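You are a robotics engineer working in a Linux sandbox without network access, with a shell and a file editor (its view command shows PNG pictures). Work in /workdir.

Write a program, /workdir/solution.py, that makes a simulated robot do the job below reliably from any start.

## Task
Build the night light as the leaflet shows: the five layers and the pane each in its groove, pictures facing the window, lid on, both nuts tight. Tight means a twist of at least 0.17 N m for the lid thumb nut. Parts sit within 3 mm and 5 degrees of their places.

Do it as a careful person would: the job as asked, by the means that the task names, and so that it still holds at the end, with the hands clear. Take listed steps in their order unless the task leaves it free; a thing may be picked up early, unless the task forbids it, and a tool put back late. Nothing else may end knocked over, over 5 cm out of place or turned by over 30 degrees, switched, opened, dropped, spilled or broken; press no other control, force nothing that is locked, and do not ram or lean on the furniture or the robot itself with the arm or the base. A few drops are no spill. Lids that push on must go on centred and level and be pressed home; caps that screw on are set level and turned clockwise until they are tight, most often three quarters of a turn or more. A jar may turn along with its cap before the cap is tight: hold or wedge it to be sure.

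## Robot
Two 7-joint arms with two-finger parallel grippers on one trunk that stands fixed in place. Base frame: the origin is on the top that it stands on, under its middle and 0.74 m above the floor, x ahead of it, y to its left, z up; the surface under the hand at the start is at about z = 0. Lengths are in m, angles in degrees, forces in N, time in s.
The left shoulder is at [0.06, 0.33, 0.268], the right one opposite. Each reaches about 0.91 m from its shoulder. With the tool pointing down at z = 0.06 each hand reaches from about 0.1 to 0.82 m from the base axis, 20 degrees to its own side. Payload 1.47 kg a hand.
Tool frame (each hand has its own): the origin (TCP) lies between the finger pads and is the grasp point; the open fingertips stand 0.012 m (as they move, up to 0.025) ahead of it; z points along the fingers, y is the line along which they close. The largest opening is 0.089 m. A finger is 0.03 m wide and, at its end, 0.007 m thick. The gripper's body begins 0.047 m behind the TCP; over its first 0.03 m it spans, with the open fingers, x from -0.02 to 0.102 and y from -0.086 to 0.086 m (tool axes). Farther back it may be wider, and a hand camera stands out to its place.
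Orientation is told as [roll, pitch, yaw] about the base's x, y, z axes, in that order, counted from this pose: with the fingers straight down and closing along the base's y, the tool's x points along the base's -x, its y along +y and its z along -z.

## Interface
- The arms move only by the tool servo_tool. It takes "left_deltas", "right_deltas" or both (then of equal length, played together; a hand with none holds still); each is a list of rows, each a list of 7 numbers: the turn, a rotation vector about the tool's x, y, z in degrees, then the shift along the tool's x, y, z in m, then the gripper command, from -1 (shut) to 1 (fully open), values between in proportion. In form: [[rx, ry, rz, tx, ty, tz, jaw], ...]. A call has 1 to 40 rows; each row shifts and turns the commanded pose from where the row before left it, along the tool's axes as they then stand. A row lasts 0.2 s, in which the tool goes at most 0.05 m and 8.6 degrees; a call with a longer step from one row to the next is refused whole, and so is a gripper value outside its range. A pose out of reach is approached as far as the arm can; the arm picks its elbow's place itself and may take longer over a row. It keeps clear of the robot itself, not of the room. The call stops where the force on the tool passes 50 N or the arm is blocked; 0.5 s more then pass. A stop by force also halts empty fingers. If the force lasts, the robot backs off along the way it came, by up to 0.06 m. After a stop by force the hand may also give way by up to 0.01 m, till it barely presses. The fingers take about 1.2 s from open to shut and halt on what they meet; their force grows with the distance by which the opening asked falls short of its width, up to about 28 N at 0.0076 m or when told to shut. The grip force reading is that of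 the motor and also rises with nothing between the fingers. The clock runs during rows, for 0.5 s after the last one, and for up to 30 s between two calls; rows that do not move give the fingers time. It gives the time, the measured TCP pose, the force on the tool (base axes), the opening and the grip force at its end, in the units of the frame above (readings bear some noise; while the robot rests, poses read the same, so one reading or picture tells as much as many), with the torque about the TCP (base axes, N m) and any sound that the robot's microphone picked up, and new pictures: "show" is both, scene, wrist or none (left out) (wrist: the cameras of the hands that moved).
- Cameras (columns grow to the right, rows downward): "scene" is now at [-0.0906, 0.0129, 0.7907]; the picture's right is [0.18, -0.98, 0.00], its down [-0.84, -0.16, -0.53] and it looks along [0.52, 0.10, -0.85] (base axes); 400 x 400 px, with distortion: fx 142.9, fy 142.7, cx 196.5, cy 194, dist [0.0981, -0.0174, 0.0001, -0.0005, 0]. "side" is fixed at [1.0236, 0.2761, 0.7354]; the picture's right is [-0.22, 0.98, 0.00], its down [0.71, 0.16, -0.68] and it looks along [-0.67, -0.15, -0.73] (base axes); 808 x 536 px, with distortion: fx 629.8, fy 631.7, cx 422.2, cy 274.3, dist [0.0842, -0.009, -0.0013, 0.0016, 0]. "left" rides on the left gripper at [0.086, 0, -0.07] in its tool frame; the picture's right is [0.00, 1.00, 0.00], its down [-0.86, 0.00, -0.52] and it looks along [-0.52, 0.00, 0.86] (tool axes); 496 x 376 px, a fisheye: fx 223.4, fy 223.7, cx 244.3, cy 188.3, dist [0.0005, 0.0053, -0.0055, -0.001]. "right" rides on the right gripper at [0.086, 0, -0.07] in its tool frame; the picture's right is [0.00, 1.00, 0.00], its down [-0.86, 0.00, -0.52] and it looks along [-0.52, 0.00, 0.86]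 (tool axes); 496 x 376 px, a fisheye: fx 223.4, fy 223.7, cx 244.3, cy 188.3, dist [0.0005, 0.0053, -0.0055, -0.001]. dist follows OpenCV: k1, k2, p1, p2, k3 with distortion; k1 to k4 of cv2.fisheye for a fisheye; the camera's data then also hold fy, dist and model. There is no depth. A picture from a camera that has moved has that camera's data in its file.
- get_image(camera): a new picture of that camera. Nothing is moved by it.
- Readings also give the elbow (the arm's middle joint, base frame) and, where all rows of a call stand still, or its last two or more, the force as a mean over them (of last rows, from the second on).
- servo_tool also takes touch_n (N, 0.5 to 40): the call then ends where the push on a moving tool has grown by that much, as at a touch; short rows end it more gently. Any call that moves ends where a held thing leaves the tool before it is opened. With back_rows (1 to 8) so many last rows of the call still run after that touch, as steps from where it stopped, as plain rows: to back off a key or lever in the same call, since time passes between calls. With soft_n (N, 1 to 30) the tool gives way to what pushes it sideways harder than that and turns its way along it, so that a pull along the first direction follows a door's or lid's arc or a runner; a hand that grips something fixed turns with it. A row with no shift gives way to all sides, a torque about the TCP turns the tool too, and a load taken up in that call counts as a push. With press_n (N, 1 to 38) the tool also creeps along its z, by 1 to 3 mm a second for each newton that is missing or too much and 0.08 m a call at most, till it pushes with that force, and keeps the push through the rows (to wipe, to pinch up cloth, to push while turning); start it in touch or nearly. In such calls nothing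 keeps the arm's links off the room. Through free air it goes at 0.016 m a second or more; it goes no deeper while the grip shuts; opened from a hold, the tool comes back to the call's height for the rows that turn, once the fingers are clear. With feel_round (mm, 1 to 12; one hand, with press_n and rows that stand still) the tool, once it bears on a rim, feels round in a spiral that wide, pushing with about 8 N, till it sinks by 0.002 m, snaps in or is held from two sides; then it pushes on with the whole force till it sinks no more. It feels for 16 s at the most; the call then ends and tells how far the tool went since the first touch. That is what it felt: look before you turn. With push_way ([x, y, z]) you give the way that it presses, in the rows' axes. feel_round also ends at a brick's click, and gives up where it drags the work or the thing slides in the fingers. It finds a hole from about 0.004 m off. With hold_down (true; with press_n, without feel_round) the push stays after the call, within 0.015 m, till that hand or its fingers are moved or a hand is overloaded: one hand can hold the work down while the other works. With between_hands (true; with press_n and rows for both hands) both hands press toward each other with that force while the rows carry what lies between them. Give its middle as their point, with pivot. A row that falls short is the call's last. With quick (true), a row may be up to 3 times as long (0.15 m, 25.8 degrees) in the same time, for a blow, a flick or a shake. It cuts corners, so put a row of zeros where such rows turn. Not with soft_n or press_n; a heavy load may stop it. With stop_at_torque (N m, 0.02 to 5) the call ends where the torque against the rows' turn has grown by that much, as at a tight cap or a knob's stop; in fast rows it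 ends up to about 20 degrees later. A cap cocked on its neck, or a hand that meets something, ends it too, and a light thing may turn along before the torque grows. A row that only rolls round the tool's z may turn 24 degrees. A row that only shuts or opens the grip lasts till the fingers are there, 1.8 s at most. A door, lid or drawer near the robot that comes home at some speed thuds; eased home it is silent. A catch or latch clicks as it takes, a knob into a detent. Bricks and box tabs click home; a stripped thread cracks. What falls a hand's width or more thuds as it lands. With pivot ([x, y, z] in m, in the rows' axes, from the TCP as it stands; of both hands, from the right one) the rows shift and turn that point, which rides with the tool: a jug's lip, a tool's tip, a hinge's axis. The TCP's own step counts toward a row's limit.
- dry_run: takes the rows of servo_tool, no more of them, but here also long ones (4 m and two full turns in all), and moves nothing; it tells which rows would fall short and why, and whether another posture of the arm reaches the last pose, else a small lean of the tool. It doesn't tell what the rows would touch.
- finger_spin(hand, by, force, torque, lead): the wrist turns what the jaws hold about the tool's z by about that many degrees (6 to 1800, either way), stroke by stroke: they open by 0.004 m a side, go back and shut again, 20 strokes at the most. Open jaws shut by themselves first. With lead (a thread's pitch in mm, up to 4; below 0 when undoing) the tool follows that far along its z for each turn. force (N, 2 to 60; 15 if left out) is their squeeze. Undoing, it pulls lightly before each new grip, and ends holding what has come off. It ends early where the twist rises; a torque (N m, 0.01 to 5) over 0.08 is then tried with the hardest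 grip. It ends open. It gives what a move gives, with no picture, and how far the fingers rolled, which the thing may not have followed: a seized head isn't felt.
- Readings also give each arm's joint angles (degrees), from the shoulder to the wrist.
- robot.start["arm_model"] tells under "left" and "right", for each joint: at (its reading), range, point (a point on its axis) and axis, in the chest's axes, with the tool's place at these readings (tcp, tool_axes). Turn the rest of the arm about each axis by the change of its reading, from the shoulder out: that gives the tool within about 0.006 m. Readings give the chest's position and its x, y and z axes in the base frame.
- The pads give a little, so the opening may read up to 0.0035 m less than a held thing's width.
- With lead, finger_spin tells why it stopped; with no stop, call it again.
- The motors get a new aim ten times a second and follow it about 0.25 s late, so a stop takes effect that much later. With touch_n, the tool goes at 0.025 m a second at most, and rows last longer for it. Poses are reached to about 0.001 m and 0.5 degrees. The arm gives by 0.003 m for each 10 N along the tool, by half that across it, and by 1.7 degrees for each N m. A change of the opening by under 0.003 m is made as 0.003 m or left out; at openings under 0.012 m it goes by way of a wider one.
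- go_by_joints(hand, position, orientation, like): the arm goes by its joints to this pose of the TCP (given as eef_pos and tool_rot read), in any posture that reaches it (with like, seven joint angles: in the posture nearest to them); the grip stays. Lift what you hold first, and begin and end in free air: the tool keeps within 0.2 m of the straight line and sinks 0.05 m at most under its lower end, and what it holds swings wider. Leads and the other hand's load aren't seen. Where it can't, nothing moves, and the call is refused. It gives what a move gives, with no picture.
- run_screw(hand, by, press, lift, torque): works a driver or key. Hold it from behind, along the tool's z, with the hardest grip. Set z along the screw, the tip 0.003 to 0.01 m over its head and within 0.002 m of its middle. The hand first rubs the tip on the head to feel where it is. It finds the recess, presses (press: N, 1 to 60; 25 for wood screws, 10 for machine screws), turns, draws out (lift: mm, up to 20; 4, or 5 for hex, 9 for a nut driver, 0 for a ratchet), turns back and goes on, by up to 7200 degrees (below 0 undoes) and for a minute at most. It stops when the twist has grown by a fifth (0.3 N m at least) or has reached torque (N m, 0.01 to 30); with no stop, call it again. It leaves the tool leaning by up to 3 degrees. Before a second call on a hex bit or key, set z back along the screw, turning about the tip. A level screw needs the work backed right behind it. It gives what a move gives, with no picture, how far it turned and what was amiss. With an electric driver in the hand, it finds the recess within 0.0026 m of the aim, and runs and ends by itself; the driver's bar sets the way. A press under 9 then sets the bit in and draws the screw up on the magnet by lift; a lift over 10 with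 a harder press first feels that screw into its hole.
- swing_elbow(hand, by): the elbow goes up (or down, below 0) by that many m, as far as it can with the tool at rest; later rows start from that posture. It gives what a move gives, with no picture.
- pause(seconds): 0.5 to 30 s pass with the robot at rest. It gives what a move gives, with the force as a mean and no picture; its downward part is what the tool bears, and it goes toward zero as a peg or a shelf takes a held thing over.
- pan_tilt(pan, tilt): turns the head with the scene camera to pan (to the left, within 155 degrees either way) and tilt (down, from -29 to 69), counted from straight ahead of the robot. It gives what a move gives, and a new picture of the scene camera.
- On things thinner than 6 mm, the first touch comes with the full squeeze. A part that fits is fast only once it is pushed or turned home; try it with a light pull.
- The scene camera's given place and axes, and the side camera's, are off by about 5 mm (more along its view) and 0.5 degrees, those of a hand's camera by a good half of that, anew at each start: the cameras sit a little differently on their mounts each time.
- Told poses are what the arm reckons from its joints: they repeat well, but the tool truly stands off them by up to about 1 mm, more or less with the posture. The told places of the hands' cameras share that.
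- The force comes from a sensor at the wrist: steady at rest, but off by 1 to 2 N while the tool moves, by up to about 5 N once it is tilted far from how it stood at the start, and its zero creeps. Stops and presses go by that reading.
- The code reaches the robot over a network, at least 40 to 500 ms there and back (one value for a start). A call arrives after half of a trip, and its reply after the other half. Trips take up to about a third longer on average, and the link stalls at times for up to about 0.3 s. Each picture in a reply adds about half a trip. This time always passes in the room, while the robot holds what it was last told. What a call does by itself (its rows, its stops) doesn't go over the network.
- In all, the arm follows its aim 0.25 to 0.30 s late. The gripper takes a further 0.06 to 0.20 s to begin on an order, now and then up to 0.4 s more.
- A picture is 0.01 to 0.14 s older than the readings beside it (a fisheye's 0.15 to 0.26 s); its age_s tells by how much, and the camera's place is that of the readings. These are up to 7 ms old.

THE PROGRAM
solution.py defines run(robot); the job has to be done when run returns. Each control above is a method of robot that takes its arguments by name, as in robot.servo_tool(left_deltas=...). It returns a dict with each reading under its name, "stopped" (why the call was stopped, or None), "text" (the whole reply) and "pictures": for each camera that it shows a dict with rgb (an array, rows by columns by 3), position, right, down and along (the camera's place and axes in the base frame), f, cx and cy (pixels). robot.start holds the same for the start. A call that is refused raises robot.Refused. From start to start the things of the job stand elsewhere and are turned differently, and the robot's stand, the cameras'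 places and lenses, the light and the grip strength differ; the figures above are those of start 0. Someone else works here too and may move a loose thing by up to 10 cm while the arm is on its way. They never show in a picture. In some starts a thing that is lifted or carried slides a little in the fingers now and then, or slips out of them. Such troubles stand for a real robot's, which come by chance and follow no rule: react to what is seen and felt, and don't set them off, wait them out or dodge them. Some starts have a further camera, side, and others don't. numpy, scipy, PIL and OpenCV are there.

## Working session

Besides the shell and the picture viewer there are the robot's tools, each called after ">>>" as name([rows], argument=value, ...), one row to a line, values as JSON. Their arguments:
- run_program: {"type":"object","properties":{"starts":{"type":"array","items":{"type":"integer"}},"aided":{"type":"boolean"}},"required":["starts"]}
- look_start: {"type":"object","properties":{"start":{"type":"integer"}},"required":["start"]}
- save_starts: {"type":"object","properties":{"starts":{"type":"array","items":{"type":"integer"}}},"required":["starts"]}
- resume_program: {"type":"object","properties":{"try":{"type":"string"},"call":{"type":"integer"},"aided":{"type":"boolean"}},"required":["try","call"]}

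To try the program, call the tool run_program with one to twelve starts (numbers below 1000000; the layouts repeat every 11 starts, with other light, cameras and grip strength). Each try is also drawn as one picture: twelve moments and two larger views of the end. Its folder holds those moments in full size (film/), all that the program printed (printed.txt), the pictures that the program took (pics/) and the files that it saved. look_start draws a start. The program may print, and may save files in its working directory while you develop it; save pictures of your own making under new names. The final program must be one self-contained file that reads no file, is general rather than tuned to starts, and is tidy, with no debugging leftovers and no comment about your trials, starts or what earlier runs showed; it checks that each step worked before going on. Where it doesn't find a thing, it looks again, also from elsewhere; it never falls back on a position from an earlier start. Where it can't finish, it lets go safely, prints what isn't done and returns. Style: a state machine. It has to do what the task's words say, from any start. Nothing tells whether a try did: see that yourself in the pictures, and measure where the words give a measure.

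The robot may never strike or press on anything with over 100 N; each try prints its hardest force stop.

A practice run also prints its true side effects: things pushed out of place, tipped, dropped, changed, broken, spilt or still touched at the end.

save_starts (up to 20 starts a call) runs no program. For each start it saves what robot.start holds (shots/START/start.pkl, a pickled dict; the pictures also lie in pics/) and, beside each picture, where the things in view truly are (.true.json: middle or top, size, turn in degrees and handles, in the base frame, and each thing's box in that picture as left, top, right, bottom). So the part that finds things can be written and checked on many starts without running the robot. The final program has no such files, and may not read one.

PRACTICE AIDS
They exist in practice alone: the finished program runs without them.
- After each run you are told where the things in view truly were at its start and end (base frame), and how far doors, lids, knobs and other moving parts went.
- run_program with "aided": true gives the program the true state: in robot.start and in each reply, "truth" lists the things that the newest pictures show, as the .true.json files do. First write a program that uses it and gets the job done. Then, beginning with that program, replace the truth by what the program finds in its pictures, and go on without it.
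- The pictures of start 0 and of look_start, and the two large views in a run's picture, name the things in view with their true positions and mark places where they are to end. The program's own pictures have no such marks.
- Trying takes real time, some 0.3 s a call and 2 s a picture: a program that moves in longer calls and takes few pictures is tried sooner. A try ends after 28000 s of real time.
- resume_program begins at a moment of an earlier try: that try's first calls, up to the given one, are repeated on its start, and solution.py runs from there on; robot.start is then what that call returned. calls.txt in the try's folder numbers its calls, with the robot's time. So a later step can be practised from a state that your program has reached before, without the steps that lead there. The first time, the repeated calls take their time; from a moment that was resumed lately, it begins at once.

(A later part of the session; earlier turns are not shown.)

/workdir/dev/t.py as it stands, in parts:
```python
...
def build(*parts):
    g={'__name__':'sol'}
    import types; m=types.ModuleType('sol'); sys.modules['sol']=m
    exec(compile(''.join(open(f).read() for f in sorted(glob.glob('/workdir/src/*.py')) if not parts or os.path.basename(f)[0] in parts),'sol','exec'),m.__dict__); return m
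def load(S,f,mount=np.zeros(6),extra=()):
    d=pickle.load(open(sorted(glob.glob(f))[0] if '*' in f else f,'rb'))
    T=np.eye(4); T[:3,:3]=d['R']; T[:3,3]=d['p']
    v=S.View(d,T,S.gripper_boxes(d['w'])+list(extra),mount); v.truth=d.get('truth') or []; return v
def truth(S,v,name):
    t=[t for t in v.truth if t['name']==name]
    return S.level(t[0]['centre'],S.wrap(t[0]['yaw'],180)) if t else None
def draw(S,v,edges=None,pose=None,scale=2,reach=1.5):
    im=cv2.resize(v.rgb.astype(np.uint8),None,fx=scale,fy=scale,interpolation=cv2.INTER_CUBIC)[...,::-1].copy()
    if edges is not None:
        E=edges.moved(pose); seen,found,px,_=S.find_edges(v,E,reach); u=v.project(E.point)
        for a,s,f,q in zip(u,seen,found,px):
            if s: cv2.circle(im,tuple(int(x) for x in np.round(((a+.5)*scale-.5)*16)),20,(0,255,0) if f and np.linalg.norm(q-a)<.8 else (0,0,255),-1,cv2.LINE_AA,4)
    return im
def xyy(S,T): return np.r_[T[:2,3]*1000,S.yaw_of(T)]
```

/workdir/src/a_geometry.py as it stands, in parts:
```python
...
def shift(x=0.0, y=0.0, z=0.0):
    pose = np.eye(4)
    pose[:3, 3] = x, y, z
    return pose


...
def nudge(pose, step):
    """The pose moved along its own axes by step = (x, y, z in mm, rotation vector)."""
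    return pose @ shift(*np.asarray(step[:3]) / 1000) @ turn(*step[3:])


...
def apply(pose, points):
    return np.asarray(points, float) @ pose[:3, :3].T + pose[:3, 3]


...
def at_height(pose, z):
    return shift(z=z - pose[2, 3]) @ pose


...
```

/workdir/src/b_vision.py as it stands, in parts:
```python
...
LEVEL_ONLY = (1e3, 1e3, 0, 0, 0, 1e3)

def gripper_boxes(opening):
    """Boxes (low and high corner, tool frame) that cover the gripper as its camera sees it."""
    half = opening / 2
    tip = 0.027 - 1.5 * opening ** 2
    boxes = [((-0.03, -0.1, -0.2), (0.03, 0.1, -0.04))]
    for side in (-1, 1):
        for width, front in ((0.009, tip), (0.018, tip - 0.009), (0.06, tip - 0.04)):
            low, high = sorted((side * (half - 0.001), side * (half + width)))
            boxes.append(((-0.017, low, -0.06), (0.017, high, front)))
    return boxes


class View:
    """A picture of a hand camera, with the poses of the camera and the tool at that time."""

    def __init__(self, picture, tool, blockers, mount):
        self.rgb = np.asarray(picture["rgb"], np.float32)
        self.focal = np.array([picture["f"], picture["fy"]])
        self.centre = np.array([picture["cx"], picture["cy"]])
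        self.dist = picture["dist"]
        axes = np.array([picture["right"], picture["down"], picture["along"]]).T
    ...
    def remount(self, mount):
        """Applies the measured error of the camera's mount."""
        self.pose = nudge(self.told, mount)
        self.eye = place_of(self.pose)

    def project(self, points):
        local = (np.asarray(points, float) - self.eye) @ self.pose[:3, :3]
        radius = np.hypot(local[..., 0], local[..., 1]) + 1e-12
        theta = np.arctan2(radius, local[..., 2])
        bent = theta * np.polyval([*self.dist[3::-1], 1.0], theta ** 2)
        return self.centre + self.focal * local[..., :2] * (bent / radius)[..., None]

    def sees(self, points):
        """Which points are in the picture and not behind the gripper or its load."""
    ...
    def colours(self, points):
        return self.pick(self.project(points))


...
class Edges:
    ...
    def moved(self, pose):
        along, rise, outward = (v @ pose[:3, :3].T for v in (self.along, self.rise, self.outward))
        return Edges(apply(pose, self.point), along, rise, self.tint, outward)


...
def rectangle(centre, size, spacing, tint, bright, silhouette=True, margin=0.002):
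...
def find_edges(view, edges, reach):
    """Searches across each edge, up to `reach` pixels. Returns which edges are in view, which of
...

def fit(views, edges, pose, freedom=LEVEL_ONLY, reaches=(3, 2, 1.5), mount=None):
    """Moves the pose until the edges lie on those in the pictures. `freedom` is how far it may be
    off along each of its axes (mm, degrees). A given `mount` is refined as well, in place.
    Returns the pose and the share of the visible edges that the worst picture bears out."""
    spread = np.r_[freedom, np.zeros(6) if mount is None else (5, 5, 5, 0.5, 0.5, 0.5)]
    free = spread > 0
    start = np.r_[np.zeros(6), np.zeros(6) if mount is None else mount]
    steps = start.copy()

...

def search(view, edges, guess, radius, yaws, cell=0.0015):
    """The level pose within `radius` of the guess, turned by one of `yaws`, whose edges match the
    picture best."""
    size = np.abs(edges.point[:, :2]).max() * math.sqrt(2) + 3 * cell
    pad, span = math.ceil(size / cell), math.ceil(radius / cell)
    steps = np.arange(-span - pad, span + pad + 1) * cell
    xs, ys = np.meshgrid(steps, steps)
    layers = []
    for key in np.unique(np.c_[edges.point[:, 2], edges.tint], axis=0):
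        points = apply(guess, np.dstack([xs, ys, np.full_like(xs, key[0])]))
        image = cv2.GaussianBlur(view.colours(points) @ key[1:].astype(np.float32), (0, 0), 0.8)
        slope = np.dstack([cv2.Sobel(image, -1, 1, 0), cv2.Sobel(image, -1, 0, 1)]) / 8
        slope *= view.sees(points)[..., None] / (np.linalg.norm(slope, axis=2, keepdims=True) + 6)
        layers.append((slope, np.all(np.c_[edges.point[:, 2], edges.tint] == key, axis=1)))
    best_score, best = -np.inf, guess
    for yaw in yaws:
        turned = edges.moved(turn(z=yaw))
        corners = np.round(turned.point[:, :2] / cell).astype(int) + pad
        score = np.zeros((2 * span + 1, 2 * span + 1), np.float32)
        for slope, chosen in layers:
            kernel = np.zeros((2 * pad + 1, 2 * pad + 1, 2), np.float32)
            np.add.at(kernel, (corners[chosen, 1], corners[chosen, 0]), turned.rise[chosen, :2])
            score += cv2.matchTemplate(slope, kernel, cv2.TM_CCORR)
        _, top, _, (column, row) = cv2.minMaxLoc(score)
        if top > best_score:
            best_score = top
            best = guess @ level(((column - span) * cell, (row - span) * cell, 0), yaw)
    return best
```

```bash
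cd /workdir && python - <<'EOF'
s=open('src/b_vision.py').read()
a=s.index('def fit('); b=s.index('def search(')
s=s[:a]+'''def fit(views, edges, pose, freedom=LEVEL_ONLY, reaches=(3, 2, 1.5), mount=None, seeds=None):
    """Moves the pose until the edges lie on those in the pictures. `freedom` is how far it may be
    off along each of its axes (mm, degrees). A given `mount` is refined as well, in place, starting
    from `seeds`, the poses that the pictures give one by one.
    Returns the pose and the share of the visible edges that the worst picture bears out."""
    spread = np.r_[freedom, np.zeros(6) if mount is None else (5, 5, 5, 0.5, 0.5, 0.5)]
    free = spread > 0
    steps = np.r_[np.zeros(6), np.zeros(6) if mount is None else mount]

    def misses(values):
        steps[free] = values
        points = apply(nudge(pose, steps[:6]), edges.point)
        result = []
        for view, (_, found, pixels, across) in zip(views, finds):
            if mount is not None:
                view.remount(steps[6:])
            result.append(np.sum((view.project(points) - pixels) * across, axis=1)[found])
        return result

    def residuals(values):
        return np.concatenate([*misses(values), 0.3 * values / spread[free]])

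    for reach in reaches:
        finds = [find_edges(view, edges.moved(seed), reach)
                 for view, seed in zip(views, seeds or [nudge(pose, steps[:6])] * len(views))]
        best = least_squares(residuals, steps[free], loss="soft_l1" if seeds else "cauchy",
                             f_scale=reach / 4, max_nfev=40).x
        support = min(np.sum(np.abs(miss) < 0.8) / max(find[0].sum(), 12)
                      for miss, find in zip(misses(best), finds))
        seeds = None
    if mount is not None:
        mount[:] = steps[6:]
    return nudge(pose, steps[:6]), support


'''+s[b:]
open('src/b_vision.py','w').write(s)
EOF
cat > dev/t2.py <<'EOF'
from t import *
S=build('a','b')
def case_edges(xi=.0683,xo=.0744,hw=.0035,pitch=.015,H=.112,L=.176,W=.112):
    E=S.rectangle((0,0,H),(L,W),0.008,S.GREEN,False)
    for s in (-1,1):
        for k in range(-3,4):
            E=E+S.rectangle((s*(xi+xo)/2,k*pitch,H),(xo-xi,2*hw),1,S.GREEN,True,False,0.002)
    return E
E=case_edges()
cls=np.where(np.abs(E.outward).sum(1)>0,np.where(np.abs(E.outward[:,0])>0,0,1),np.where(np.abs(E.rise[:,1])>0,2,np.where(E.rise[:,0]*E.point[:,0]>0,3,4)))
M={}
for s in (1,2,3,4,5,9):
    R=f'/workdir/runs/014_start{s}/'
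    v=load(S,R+'*over180.pkl'); T=S.at_height(truth(S,v,'night light case'),0)
    V=[load(S,R+f'*_cal{i}.pkl') for i in range(4)]
    seeds=[S.fit([v],E,S.search(v,E,T,0.02,np.arange(-4,4.1,1)),(1e3,1e3,5,0,0,1e3))[0] for v in V]
    m=np.zeros(6); P,sup=S.fit(V,E,seeds[0],reaches=(2,2,1.5),mount=m,seeds=seeds); print(s,'cal',xyy(S,P)-xyy(S,T),round(sup,2),'mount',m); M[s]=(m,P)
    out=[[] for _ in range(5)]; ky=[]
    for v in V:
        EE=E.moved(P); seen,found,px,ac=S.find_edges(v,EE,2); u=v.project(EE.point); sc=((v.project(EE.point+1e-3*EE.rise)-u)*ac).sum(1); d=((px-u)*ac).sum(1)/sc
        for c in range(5): out[c]+=list(d[found&(cls==c)])
        k=found&(cls==2); ky+=list(zip(E.point[k,1],(d*E.rise[:,1])[k]))
    ky=np.array(ky); print('   mm along rise: outline x, outline y, rib side, rib inner, rib outer',np.array([np.median(o) for o in out]),np.array([np.median(abs(o-np.median(o)))*1.5 for o in out]),'pitch',np.polyfit(ky[:,0]/.015,ky[:,1],1))
    if s==9: cv2.imwrite('/workdir/v1.png',np.hstack([draw(S,load(S,R+f'*_{n}.pkl',m),E,P,4)[:1000,600:1400] for n in ('cal0','hover3')]))
pickle.dump(M,open('mounts.pkl','wb'))
EOF
cd dev && python t2.py
```

```text
1 cal [ 0.35  0.14 -0.28] 0.79 mount [-0.98  1.75  0.86  0.23 -0.35  0.01]
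   mm along rise: outline x, outline y, rib side, rib inner, rib outer [ 0.08  0.03 -0.21 -0.15 -0.04] [0.28 0.17 0.38 0.18 0.16] pitch [0.07 0.1 ]
2 cal [0.94 0.26 0.2 ] 0.87 mount [-3.5  -1.08 -0.49 -0.11  0.5  -0.65]
   mm along rise: outline x, outline y, rib side, rib inner, rib outer [ 0.04  0.07 -0.15 -0.21 -0.01] [0.31 0.18 0.3  0.19 0.17] pitch [0.02 0.07]
3 cal [0.27 0.81 0.21] 0.7 mount [ 3.3  -0.59 -0.16 -0.22 -0.16  0.19]
   mm along rise: outline x, outline y, rib side, rib inner, rib outer [-0.1   0.   -0.44 -0.27 -0.22] [0.19 0.18 0.4  0.23 0.15] pitch [0.05 0.06]
4 cal [-0.13 -0.4   0.4 ] 0.84 mount [ 0.58  0.76  0.69 -0.22  0.35 -0.37]
   mm along rise: outline x, outline y, rib side, rib inner, rib outer [ 0.    0.06 -0.1  -0.14 -0.02] [0.36 0.21 0.33 0.18 0.16] pitch [0.05 0.12]
5 cal [0.01 0.24 0.42] 0.81 mount [ 2.44 -0.8  -1.11  0.17 -0.02 -0.24]
   mm along rise: outline x, outline y, rib side, rib inner, rib outer [ 0.08  0.08 -0.19 -0.17 -0.02] [0.34 0.3  0.38 0.23 0.22] pitch [0.04 0.05]
9 cal [-0.14 -0.08 -0.11] 0.82 mount [ 1.94  2.16  1.44 -0.37  0.03  0.38]
   mm along rise: outline x, outline y, rib side, rib inner, rib outer [-0.08 -0.02 -0.38 -0.23 -0.22] [0.3  0.22 0.39 0.22 0.13] pitch [0.07 0.05]
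```

View /workdir/v1.png

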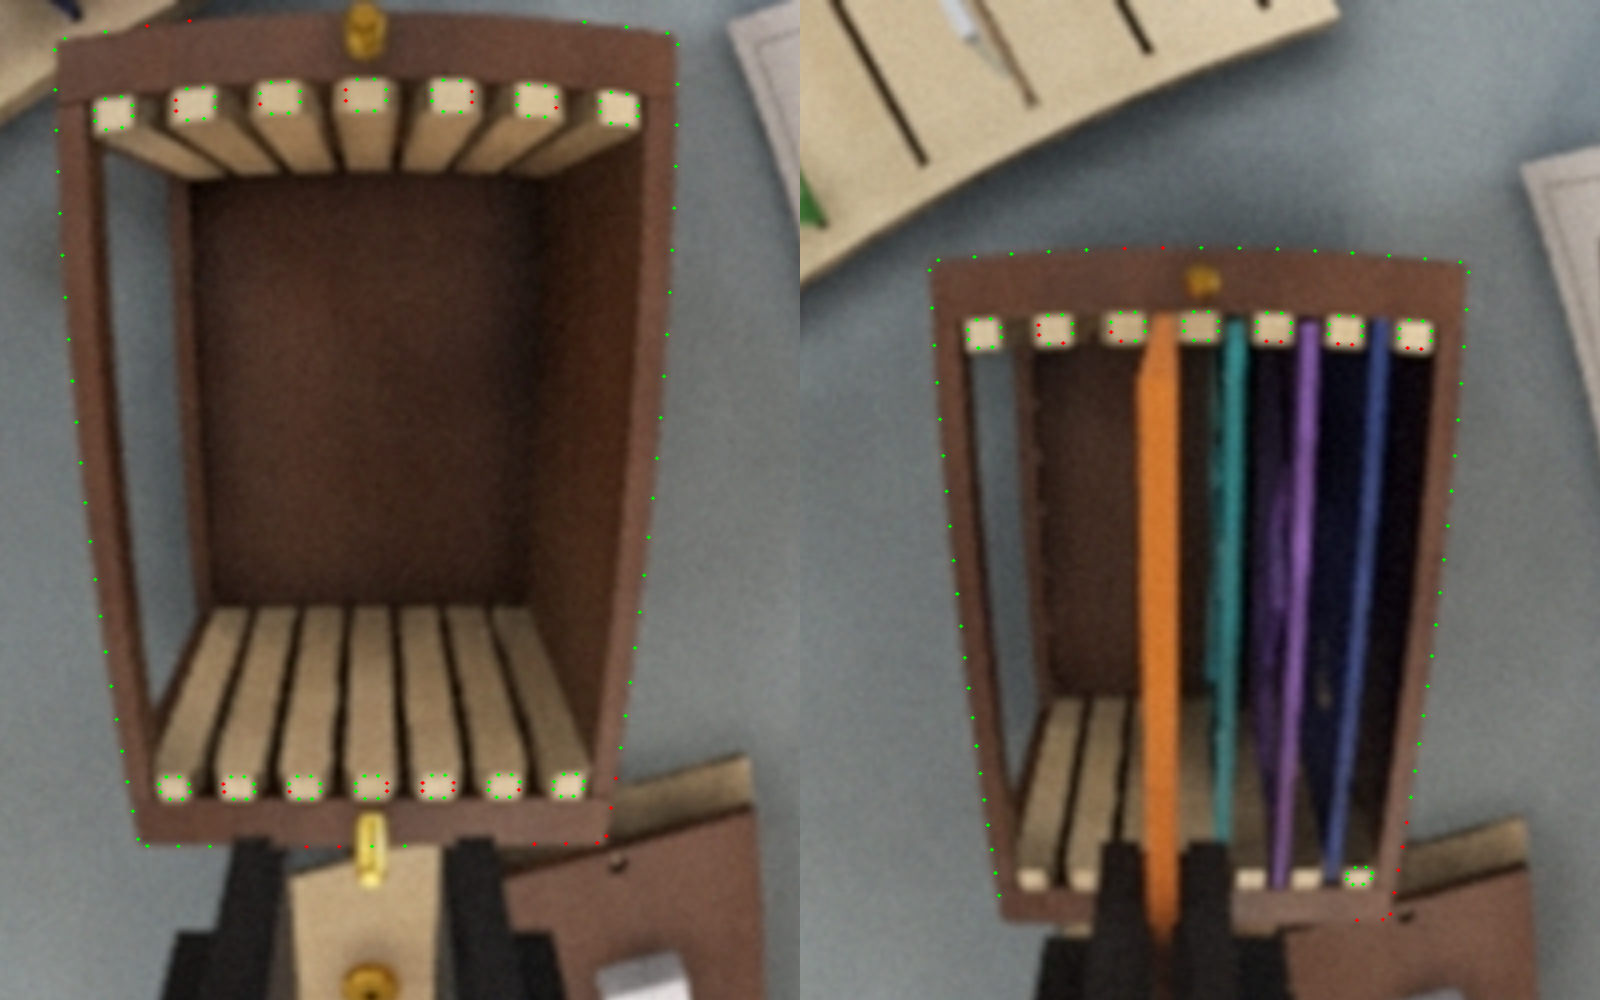

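```bash
cd /workdir && python - <<'EOF'
s=open('src/b_vision.py').read()
a=s.index('def gripper_boxes'); b=s.index('class View')
s=s[:a]+'''def gripper_boxes(opening):
    """Boxes (low and high corner, tool frame) that cover the gripper as its camera sees it."""
    half, tip = opening / 2, fingertip(opening) + 0.002
    boxes = [((-0.03, -0.1, -0.2), (0.03, 0.1, -0.045))]
    for side in (-1, 1):
        for depth, width, front in ((0.017, 0.009, tip), (0.009, 0.016, tip - 0.008),
                                    (0.017, 0.03, tip - 0.04), (0.017, 0.06, tip - 0.055)):
            low, high = sorted((side * (half - 0.001), side * (half + width)))
            boxes.append(((-depth, low, -0.06), (depth, high, front)))
    return boxes


'''+s[b:]
s=s.replace('def gripper_boxes','''def fingertip(opening):
    """How far the fingertips stand ahead of the TCP."""
    return 0.0245 - 1.55 * opening ** 2


def gripper_boxes''')
open('src/b_vision.py','w').write(s)
EOF
cat > dev/t3.py <<'EOF'
from t import *
S=build('a','b'); M=pickle.load(open('mounts.pkl','rb'))
N=['sky layer','mountain layer','forest layer','cottage layer','meadow layer','night light pane']
def hsv(c):
    a=c[0]-(c[1]+c[2])/2; b=(c[1]-c[2])*.866; return '%3d,%3d,%3d h%3d c%3d'%(*c,np.degrees(np.arctan2(b,a))%360,np.hypot(a,b))
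for s in M:
    R=f'/workdir/runs/014_start{s}/'; m=M[s][0]
    v=load(S,R+'*_rack0.pkl',m); out=[]
    for n in N:
        T=truth(S,v,n); out.append(hsv(np.median(v.colours(S.apply(T,[[x,0,.049] for x in np.linspace(-.06,.06,20)])),0)))
    print(s,' | '.join(out))
    print('   body',hsv(np.median(v.rgb[350:370,200:290].reshape(-1,3),0)),'| table',hsv(np.median(v.colours(np.array([[x,.3,0] for x in np.linspace(.5,.7,20)])),0)),'| wood',hsv(np.median(v.colours(np.array([[x,.15,.016] for x in np.linspace(.62,.7,20)])),0)),end=' | ')
    v=load(S,R+'*_board.pkl',m); T=truth(S,v,'lamp lid'); print('lid',hsv(np.median(v.colours(S.apply(T,[[x,0.04,-.006] for x in np.linspace(-.06,.06,20)])),0)),'| nut',[hsv(np.median(v.colours(np.array(t['centre'])+[[.007,0,.006],[-.007,0,.006],[0,.007,.006],[0,-.007,.006]]),0)) for t in v.truth if 'nut' in t['name']])
ims=[]
for f in ('014_start2/*_hover3.pkl','014_start2/*_rack0.pkl','014_start2/*_board.pkl','005_start0/cal0.pkl'):
    v=load(S,'/workdir/runs/'+f,M[2][0] if '014' in f else np.zeros(6)); u,w=np.meshgrid(np.arange(496.),np.arange(376.)); d=(np.dstack([u,w])-v.centre)/v.focal; t=np.linalg.norm(d,axis=2,keepdims=True)+1e-9
    P=S.apply(v.pose,np.dstack([d/t*np.sin(t),np.cos(t)])*.4); im=v.rgb.copy(); im[~v.sees(P)]+=(70,0,0); ims.append(cv2.resize(np.clip(im,0,255).astype(np.uint8)[150:,60:436,::-1],None,fx=1.3,fy=1.3))
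cv2.imwrite('/workdir/v1.png',np.hstack(ims))
EOF
cd dev && python t3.py
```

```text
1  58, 70,127 h230 c 63 | 172,129,205 h274 c 65 |  63,146,150 h182 c 85 | 233,145, 72 h 26 c139 | 107,178, 91 h110 c 79 | 219,221,221 h194 c  2
   body 201,199,198 h 19 c  2 | table 138,145,141 h148 c  5 | wood 132,112, 86 h 34 c 40 | lid 110, 83, 67 h 21 c 37 | nut ['208,172, 54 h 46 c139', '174,129, 40 h 40 c118']
2  59, 68,113 h230 c 49 | 155,137,176 h268 c 33 |  63,150,150 h179 c 86 | 190,115, 79 h 18 c 98 | 103,176, 87 h110 c 82 | 205,200,193 h 32 c 10
   body 208,205,198 h 43 c  8 | table 145,150,142 h 98 c  6 | wood 138,115, 85 h 34 c 46 | lid 126, 94, 75 h 22 c 44 | nut ['232,189, 61 h 46 c154', '228,186, 75 h 44 c136']
3  58, 67,115 h231 c 52 | 154,128,176 h272 c 42 |  59,135,134 h179 c 75 | 199,126, 76 h 24 c107 |  96,164, 79 h109 c 78 | 205,203,199 h 39 c  4
   body 194,192,186 h 46 c  7 | table 138,143,135 h 99 c  7 | wood 122,102, 75 h 34 c 40 | lid 130,100, 80 h 22 c 43 | nut ['210,162, 50 h 43 c142', '173,129, 41 h 40 c116']
4  55, 67,117 h229 c 56 | 161,119,187 h278 c 59 |  61,138,134 h177 c 75 | 222,136, 67 h 26 c134 |  99,162, 80 h107 c 74 | 207,204,199 h 36 c  6
   body 194,187,179 h 32 c 12 | table 133,136,128 h 83 c  7 | wood 129,107, 79 h 34 c 43 | lid 132, 98, 78 h 21 c 47 | nut ['236,188, 59 h 44 c159', '188,134, 40 h 38 c129']
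5  64, 78,136 h228 c 65 | 166,119,185 h283 c 58 |  68,156,153 h178 c 86 | 236,142, 73 h 24 c141 | 112,183, 91 h107 c 83 | 223,215,209 h 24 c 11
   body 209,197,189 h 23 c 17 | table 149,148,140 h 55 c  8 | wood 151,120, 90 h 28 c 52 | lid 124, 86, 67 h 19 c 50 | nut ['253,236,181 h 46 c 65', '250,217,113 h 46 c124']
9  60, 74,131 h229 c 65 | 166,123,201 h273 c 67 |  54,139,145 h183 c 87 | 234,146, 77 h 26 c135 |  99,175, 87 h112 c 82 | 220,223,227 h216 c  6
   body 200,198,199 h330 c  1 | table 139,145,144 h164 c  5 | wood 133,113, 88 h 33 c 39 | lid 115, 86, 71 h 19 c 38 | nut ['192,146, 45 h 41 c130', '183,140, 47 h 41 c120']
```

View /workdir/v1.png

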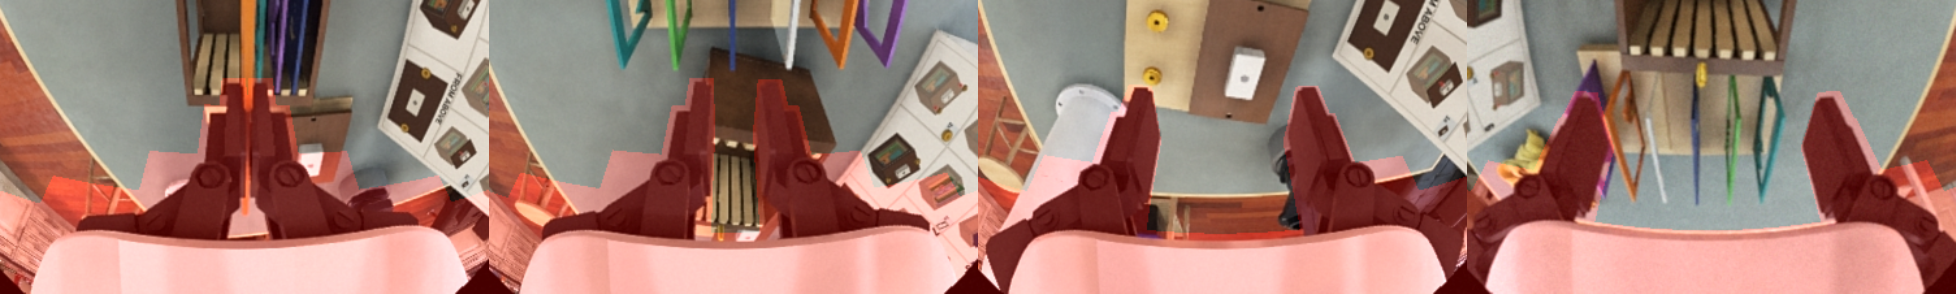

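```bash
cd /workdir && cat > dev/t4.py <<'EOF'
from t import *
S=build('a','b'); M=pickle.load(open('mounts.pkl','rb'))
def ortho(v,T,w,h,res):
    x,y=np.meshgrid((np.arange(int(w/res))+.5)*res-w/2,-((np.arange(int(h/res))+.5)*res-h/2))
    return np.clip(v.colours(S.apply(T,np.dstack([x,y,0*x]))),0,255).astype(np.uint8)[...,::-1].copy()
rows=[]
for s in (2,5,9):
    R=f'/workdir/runs/014_start{s}/'; m,P=M[s]; r=[]
    v=load(S,R+'*_lid.pkl',m); T=truth(S,v,'lamp lid'); r.append(ortho(v,S.at_height(T,.044),.09,.06,.0002))
    v=load(S,R+'*_lidon.pkl',m); r.append(ortho(v,P@S.shift(0,0,.14),.09,.06,.0002))
    for n in ('lidon','hover2','after2'):
        v=load(S,R+f'*_{n}.pkl',m); r.append(ortho(v,P@S.shift(.0815,0,.131),.024,.03,.0001))
    v=load(S,R+'*_lid.pkl',m); r.append(ortho(v,S.at_height(T,.024)@S.shift(.0815),.024,.03,.0001))
    rows.append(np.hstack(r))
cv2.imwrite('/workdir/v1.png',np.vstack(rows))
EOF
cd dev && python t4.py
```

```text
Traceback (most recent call last):
  File "/workdir/dev/t4.py", line 12, in <module>
    v=load(S,R+f'*_{n}.pkl',m); r.append(ortho(v,P@S.shift(.0815,0,.131),.024,.03,.0001))
  File "/workdir/dev/t.py", line 9, in load
    d=pickle.load(open(sorted(glob.glob(f))[0] if '*' in f else f,'rb'))
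                       ~~~~~~~~~~~~~~~~~~~~^^^
IndexError: list index out of range
```

View /workdir/v1.png

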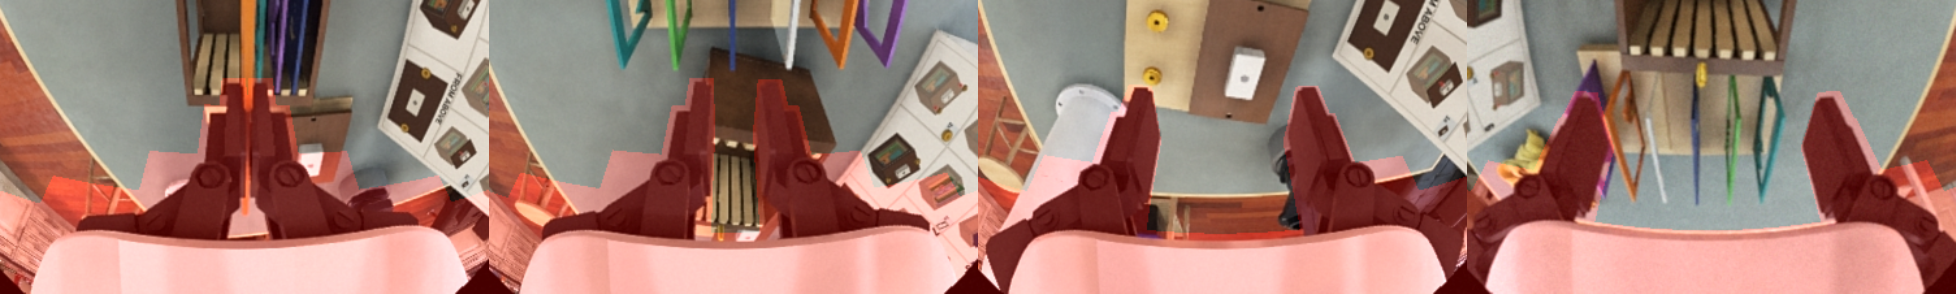

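```bash
cd /workdir; ls; ls src dev runs; cat src/a_geometry.py src/b_vision.py
```

```text
dev
m_scene.png
m_side.png
pics
runs
shots
solution.py
src
start0
v1.png
v2.png
v3.png
dev:
ba.py
base.py
cam.py
e1.py
e10.py
e11.py
e12.py
e13.py
e2.py
e3.py
e4.py
e5.py
e6.py
e7.py
e8.py
e9.py
mont.py
mounts.pkl
t.py
t1.py
t2.py
t3.py
t4.py

runs:
002_start0
003_start0
004_start0
005_start0
006_start0
007_start0
008_start0
009_start0
010_start0
011_start0
012_start0
013_start1
014_start1
014_start2
014_start3
014_start4
014_start5
014_start9
015_start20
015_start21
015_start22
015_start23
015_start24
015_start25
015_start26
015_start27
015_start28
015_start30

src:
a_geometry.py
b_vision.py
"""Builds the night light: six plates into the case, the lid on, both thumb nuts tight.

The left hand places the plates and the lid, the right hand the nuts. Every thing is found in the
hand cameras' pictures by fitting its edges, and is looked at again right before it is touched.
Lengths are in m and angles in degrees; a pose is a 4 x 4 matrix in the base frame.
"""
import math
from dataclasses import dataclass

import cv2
import numpy as np
from scipy.ndimage import gaussian_filter1d
from scipy.optimize import least_squares
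from scipy.spatial.transform import Rotation

# ---------------------------------------------------------------------------------------- poses

TOOL_DOWN = np.diag([-1.0, 1.0, -1.0, 1.0])


def shift(x=0.0, y=0.0, z=0.0):
    pose = np.eye(4)
    pose[:3, 3] = x, y, z
    return pose


def turn(x=0.0, y=0.0, z=0.0):
    """The pose turned by this rotation vector."""
    pose = np.eye(4)
    pose[:3, :3] = Rotation.from_rotvec([x, y, z], degrees=True).as_matrix()
    return pose


def level(place, yaw=0.0):
    return shift(*place) @ turn(z=yaw)


def down(place, yaw=0.0):
    """The tool pose with the fingers straight down."""
    return level(place, yaw) @ TOOL_DOWN


def nudge(pose, step):
    """The pose moved along its own axes by step = (x, y, z in mm, rotation vector)."""
    return pose @ shift(*np.asarray(step[:3]) / 1000) @ turn(*step[3:])


def inverse(pose):
    return np.linalg.inv(pose)


def apply(pose, points):
    return np.asarray(points, float) @ pose[:3, :3].T + pose[:3, 3]


def place_of(pose):
    return pose[:3, 3].copy()


def yaw_of(pose):
    """The yaw of a level thing or of a tool that points down."""
    return math.degrees(math.atan2(-pose[0, 1], pose[1, 1]))


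def at_height(pose, z):
    return shift(z=z - pose[2, 3]) @ pose


def distance(a, b):
    return float(np.linalg.norm(a[:3, 3] - b[:3, 3]))


def rotation_between(a, b):
    """The rotation vector, in a's axes, that turns a into b."""
    return Rotation.from_matrix(a[:3, :3].T @ b[:3, :3]).as_rotvec(degrees=True)


def angle(a, b):
    return float(np.linalg.norm(rotation_between(a, b)))


def wrap(degrees, period=360.0):
    return (degrees + period / 2) % period - period / 2


# --------------------------------------------------------------------------------------- vision

GREEN, RED, NOT_BLUE = (0.0, 1.0, 0.0), (1.0, 0.0, 0.0), (0.0, 0.0, -1.0)
LEVEL_ONLY = (1e3, 1e3, 0, 0, 0, 1e3)


def fingertip(opening):
    """How far the fingertips stand ahead of the TCP."""
    return 0.0245 - 1.55 * opening ** 2


def gripper_boxes(opening):
    """Boxes (low and high corner, tool frame) that cover the gripper as its camera sees it."""
    half, tip = opening / 2, fingertip(opening) + 0.002
    boxes = [((-0.03, -0.1, -0.2), (0.03, 0.1, -0.045))]
    for side in (-1, 1):
        for depth, width, front in ((0.017, 0.009, tip), (0.009, 0.016, tip - 0.008),
                                    (0.017, 0.03, tip - 0.04), (0.017, 0.06, tip - 0.055)):
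            low, high = sorted((side * (half - 0.001), side * (half + width)))
            boxes.append(((-depth, low, -0.06), (depth, high, front)))
    return boxes


class View:
    """A picture of a hand camera, with the poses of the camera and the tool at that time."""

    def __init__(self, picture, tool, blockers, mount):
        self.rgb = np.asarray(picture["rgb"], np.float32)
        self.focal = np.array([picture["f"], picture["fy"]])
        self.centre = np.array([picture["cx"], picture["cy"]])
        self.dist = picture["dist"]
        axes = np.array([picture["right"], picture["down"], picture["along"]]).T
        self.told = shift(*picture["position"])
        self.told[:3, :3] = Rotation.from_matrix(axes).as_matrix()
        self.tool = tool
        self.blockers = blockers
        self.remount(mount)

    def remount(self, mount):
        """Applies the measured error of the camera's mount."""
        self.pose = nudge(self.told, mount)
        self.eye = place_of(self.pose)

    def project(self, points):
        local = (np.asarray(points, float) - self.eye) @ self.pose[:3, :3]
        radius = np.hypot(local[..., 0], local[..., 1]) + 1e-12
        theta = np.arctan2(radius, local[..., 2])
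        bent = theta * np.polyval([*self.dist[3::-1], 1.0], theta ** 2)
        return self.centre + self.focal * local[..., :2] * (bent / radius)[..., None]

    def sees(self, points):
        """Which points are in the picture and not behind the gripper or its load."""
        pixels = self.project(points)
        size = np.array(self.rgb.shape[1::-1])
        seen = np.all((pixels > 4) & (pixels < size - 5), axis=-1)
        seen &= np.linalg.norm(pixels - self.centre, axis=-1) < size[0] / 2 - 12
        to_tool = inverse(self.tool)
        eye = apply(to_tool, self.eye)
        rays = apply(to_tool, points) - eye + 1e-12
        for low, high in self.blockers:
            a, b = (low - eye) / rays, (high - eye) / rays
            enter, leave = np.minimum(a, b).max(axis=-1), np.maximum(a, b).min(axis=-1)
            seen &= (enter > leave) | (enter > 1) | (leave < 0)
        return seen

    def pick(self, pixels):
        """The colours at these pixel positions."""
        flat = np.asarray(pixels, np.float32).reshape(-1, pixels.shape[-2], 2)
        colours = cv2.remap(self.rgb, flat, None, cv2.INTER_CUBIC, borderMode=cv2.BORDER_REPLICATE)
        return colours.reshape(*pixels.shape[:-1], 3)

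    def colours(self, points):
        return self.pick(self.project(points))


@dataclass
class Edges:
    """Points on a thing's edges, in its own frame. Across each, along `rise`, the mix of colours
    in `tint` grows. Where `outward` isn't zero, the edge counts only as part of the silhouette."""
    point: np.ndarray
    along: np.ndarray
    rise: np.ndarray
    tint: np.ndarray
    outward: np.ndarray

    def __add__(self, other):
        return Edges(*(np.vstack([a, b]) for a, b in zip(vars(self).values(), vars(other).values())))

    def moved(self, pose):
        along, rise, outward = (v @ pose[:3, :3].T for v in (self.along, self.rise, self.outward))
        return Edges(apply(pose, self.point), along, rise, self.tint, outward)


def flat_edges(points, outward, tint, bright, silhouette):
    """Edges round a level face that is brighter or darker in this tint than its surroundings."""
    points, outward = np.array(points, float), np.array(outward, float)
    return Edges(points, np.cross(outward, (0, 0, 1)), -outward if bright else outward,
                 np.tile(tint, (len(points), 1)), outward * silhouette)


def rectangle(centre, size, spacing, tint, bright, silhouette=True, margin=0.002):
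    points, outward = [], []
    for axis in (0, 1):
        reach = size[1 - axis] / 2 - margin
        for offset in np.linspace(-reach, reach, max(2, round(2 * reach / spacing) + 1)):
            for side in (-1, 1):
                normal = side * np.eye(3)[axis]
                points.append(centre + normal * size[axis] / 2 + offset * np.eye(3)[1 - axis])
                outward.append(normal)
    return flat_edges(points, outward, tint, bright, silhouette)


def circle(centre, diameter, count, tint, bright, silhouette=False):
    angles = np.linspace(0, 2 * math.pi, count, endpoint=False)
    outward = np.stack([np.cos(angles), np.sin(angles), 0 * angles], axis=1)
    return flat_edges(centre + outward * diameter / 2, outward, tint, bright, silhouette)


def find_edges(view, edges, reach):
    """Searches across each edge, up to `reach` pixels. Returns which edges are in view, which of
    all were found, and for each the pixel found and the direction across."""
    pixels = view.project(edges.point)
    along = view.project(edges.point + 1e-4 * edges.along) - pixels
    along /= np.linalg.norm(along, axis=1, keepdims=True) + 1e-12
    across = along[:, ::-1] * (-1, 1)
    rise = view.project(edges.point + 1e-4 * edges.rise) - pixels
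    across *= np.sign(np.sum(rise * across, axis=1, keepdims=True))
    steps = np.arange(-reach - 1, reach + 1.01, 0.25)
    line = pixels[:, None] + steps[:, None] * across[:, None]
    colours = sum(view.pick(line + k * along[:, None]) for k in (-0.8, 0, 0.8)) / 3
    profile = np.sum(colours * edges.tint[:, None], axis=2)
    slope = 4 * gaussian_filter1d(profile, 2, axis=1, order=1, mode="nearest")
    best = np.argmax(slope[:, 4:-4], axis=1) + 4
    before, peak, after = (slope[np.arange(len(best)), best + k] for k in (-1, 0, 1))
    offset = steps[best] + np.clip((before - after) / (before - 2 * peak + after - 1e-9), -2, 2) / 8
    seen = view.sees(edges.point) & (np.sum((view.eye - edges.point) * edges.outward, axis=1) <= 0)
    found = seen & (peak >= before) & (peak >= after) & (peak > 4)
    return seen, found, pixels + offset[:, None] * across, across


def fit(views, edges, pose, freedom=LEVEL_ONLY, reaches=(3, 2, 1.5), mount=None, seeds=None):
    """Moves the pose until the edges lie on those in the pictures. `freedom` is how far it may be
    off along each of its axes (mm, degrees). A given `mount` is refined as well, in place, starting
    from `seeds`, the poses that the pictures give one by one.
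    Returns the pose and the share of the visible edges that the worst picture bears out."""
    spread = np.r_[freedom, np.zeros(6) if mount is None else (5, 5, 5, 0.5, 0.5, 0.5)]
    free = spread > 0
    steps = np.r_[np.zeros(6), np.zeros(6) if mount is None else mount]

    def misses(values):
        steps[free] = values
        points = apply(nudge(pose, steps[:6]), edges.point)
        result = []
        for view, (_, found, pixels, across) in zip(views, finds):
            if mount is not None:
                view.remount(steps[6:])
            result.append(np.sum((view.project(points) - pixels) * across, axis=1)[found])
        return result

    def residuals(values):
        return np.concatenate([*misses(values), 0.3 * values / spread[free]])

    for reach in reaches:
        finds = [find_edges(view, edges.moved(seed), reach)
                 for view, seed in zip(views, seeds or [nudge(pose, steps[:6])] * len(views))]
        best = least_squares(residuals, steps[free], loss="soft_l1" if seeds else "cauchy",
                             f_scale=reach / 4, max_nfev=40).x
        support = min(np.sum(np.abs(miss) < 0.8) / max(find[0].sum(), 12)
                      for miss, find in zip(misses(best), finds))
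        seeds = None
    if mount is not None:
        mount[:] = steps[6:]
    return nudge(pose, steps[:6]), support


def search(view, edges, guess, radius, yaws, cell=0.0015):
    """The level pose within `radius` of the guess, turned by one of `yaws`, whose edges match the
    picture best."""
    size = np.abs(edges.point[:, :2]).max() * math.sqrt(2) + 3 * cell
    pad, span = math.ceil(size / cell), math.ceil(radius / cell)
    steps = np.arange(-span - pad, span + pad + 1) * cell
    xs, ys = np.meshgrid(steps, steps)
    layers = []
    for key in np.unique(np.c_[edges.point[:, 2], edges.tint], axis=0):
        points = apply(guess, np.dstack([xs, ys, np.full_like(xs, key[0])]))
        image = cv2.GaussianBlur(view.colours(points) @ key[1:].astype(np.float32), (0, 0), 0.8)
        slope = np.dstack([cv2.Sobel(image, -1, 1, 0), cv2.Sobel(image, -1, 0, 1)]) / 8
        slope *= view.sees(points)[..., None] / (np.linalg.norm(slope, axis=2, keepdims=True) + 6)
        layers.append((slope, np.all(np.c_[edges.point[:, 2], edges.tint] == key, axis=1)))
    best_score, best = -np.inf, guess
    for yaw in yaws:
        turned = edges.moved(turn(z=yaw))
        corners = np.round(turned.point[:, :2] / cell).astype(int) + pad
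        score = np.zeros((2 * span + 1, 2 * span + 1), np.float32)
        for slope, chosen in layers:
            kernel = np.zeros((2 * pad + 1, 2 * pad + 1, 2), np.float32)
            np.add.at(kernel, (corners[chosen, 1], corners[chosen, 0]), turned.rise[chosen, :2])
            score += cv2.matchTemplate(slope, kernel, cv2.TM_CCORR)
        _, top, _, (column, row) = cv2.minMaxLoc(score)
        if top > best_score:
            best_score = top
            best = guess @ level(((column - span) * cell, (row - span) * cell, 0), yaw)
    return best
```

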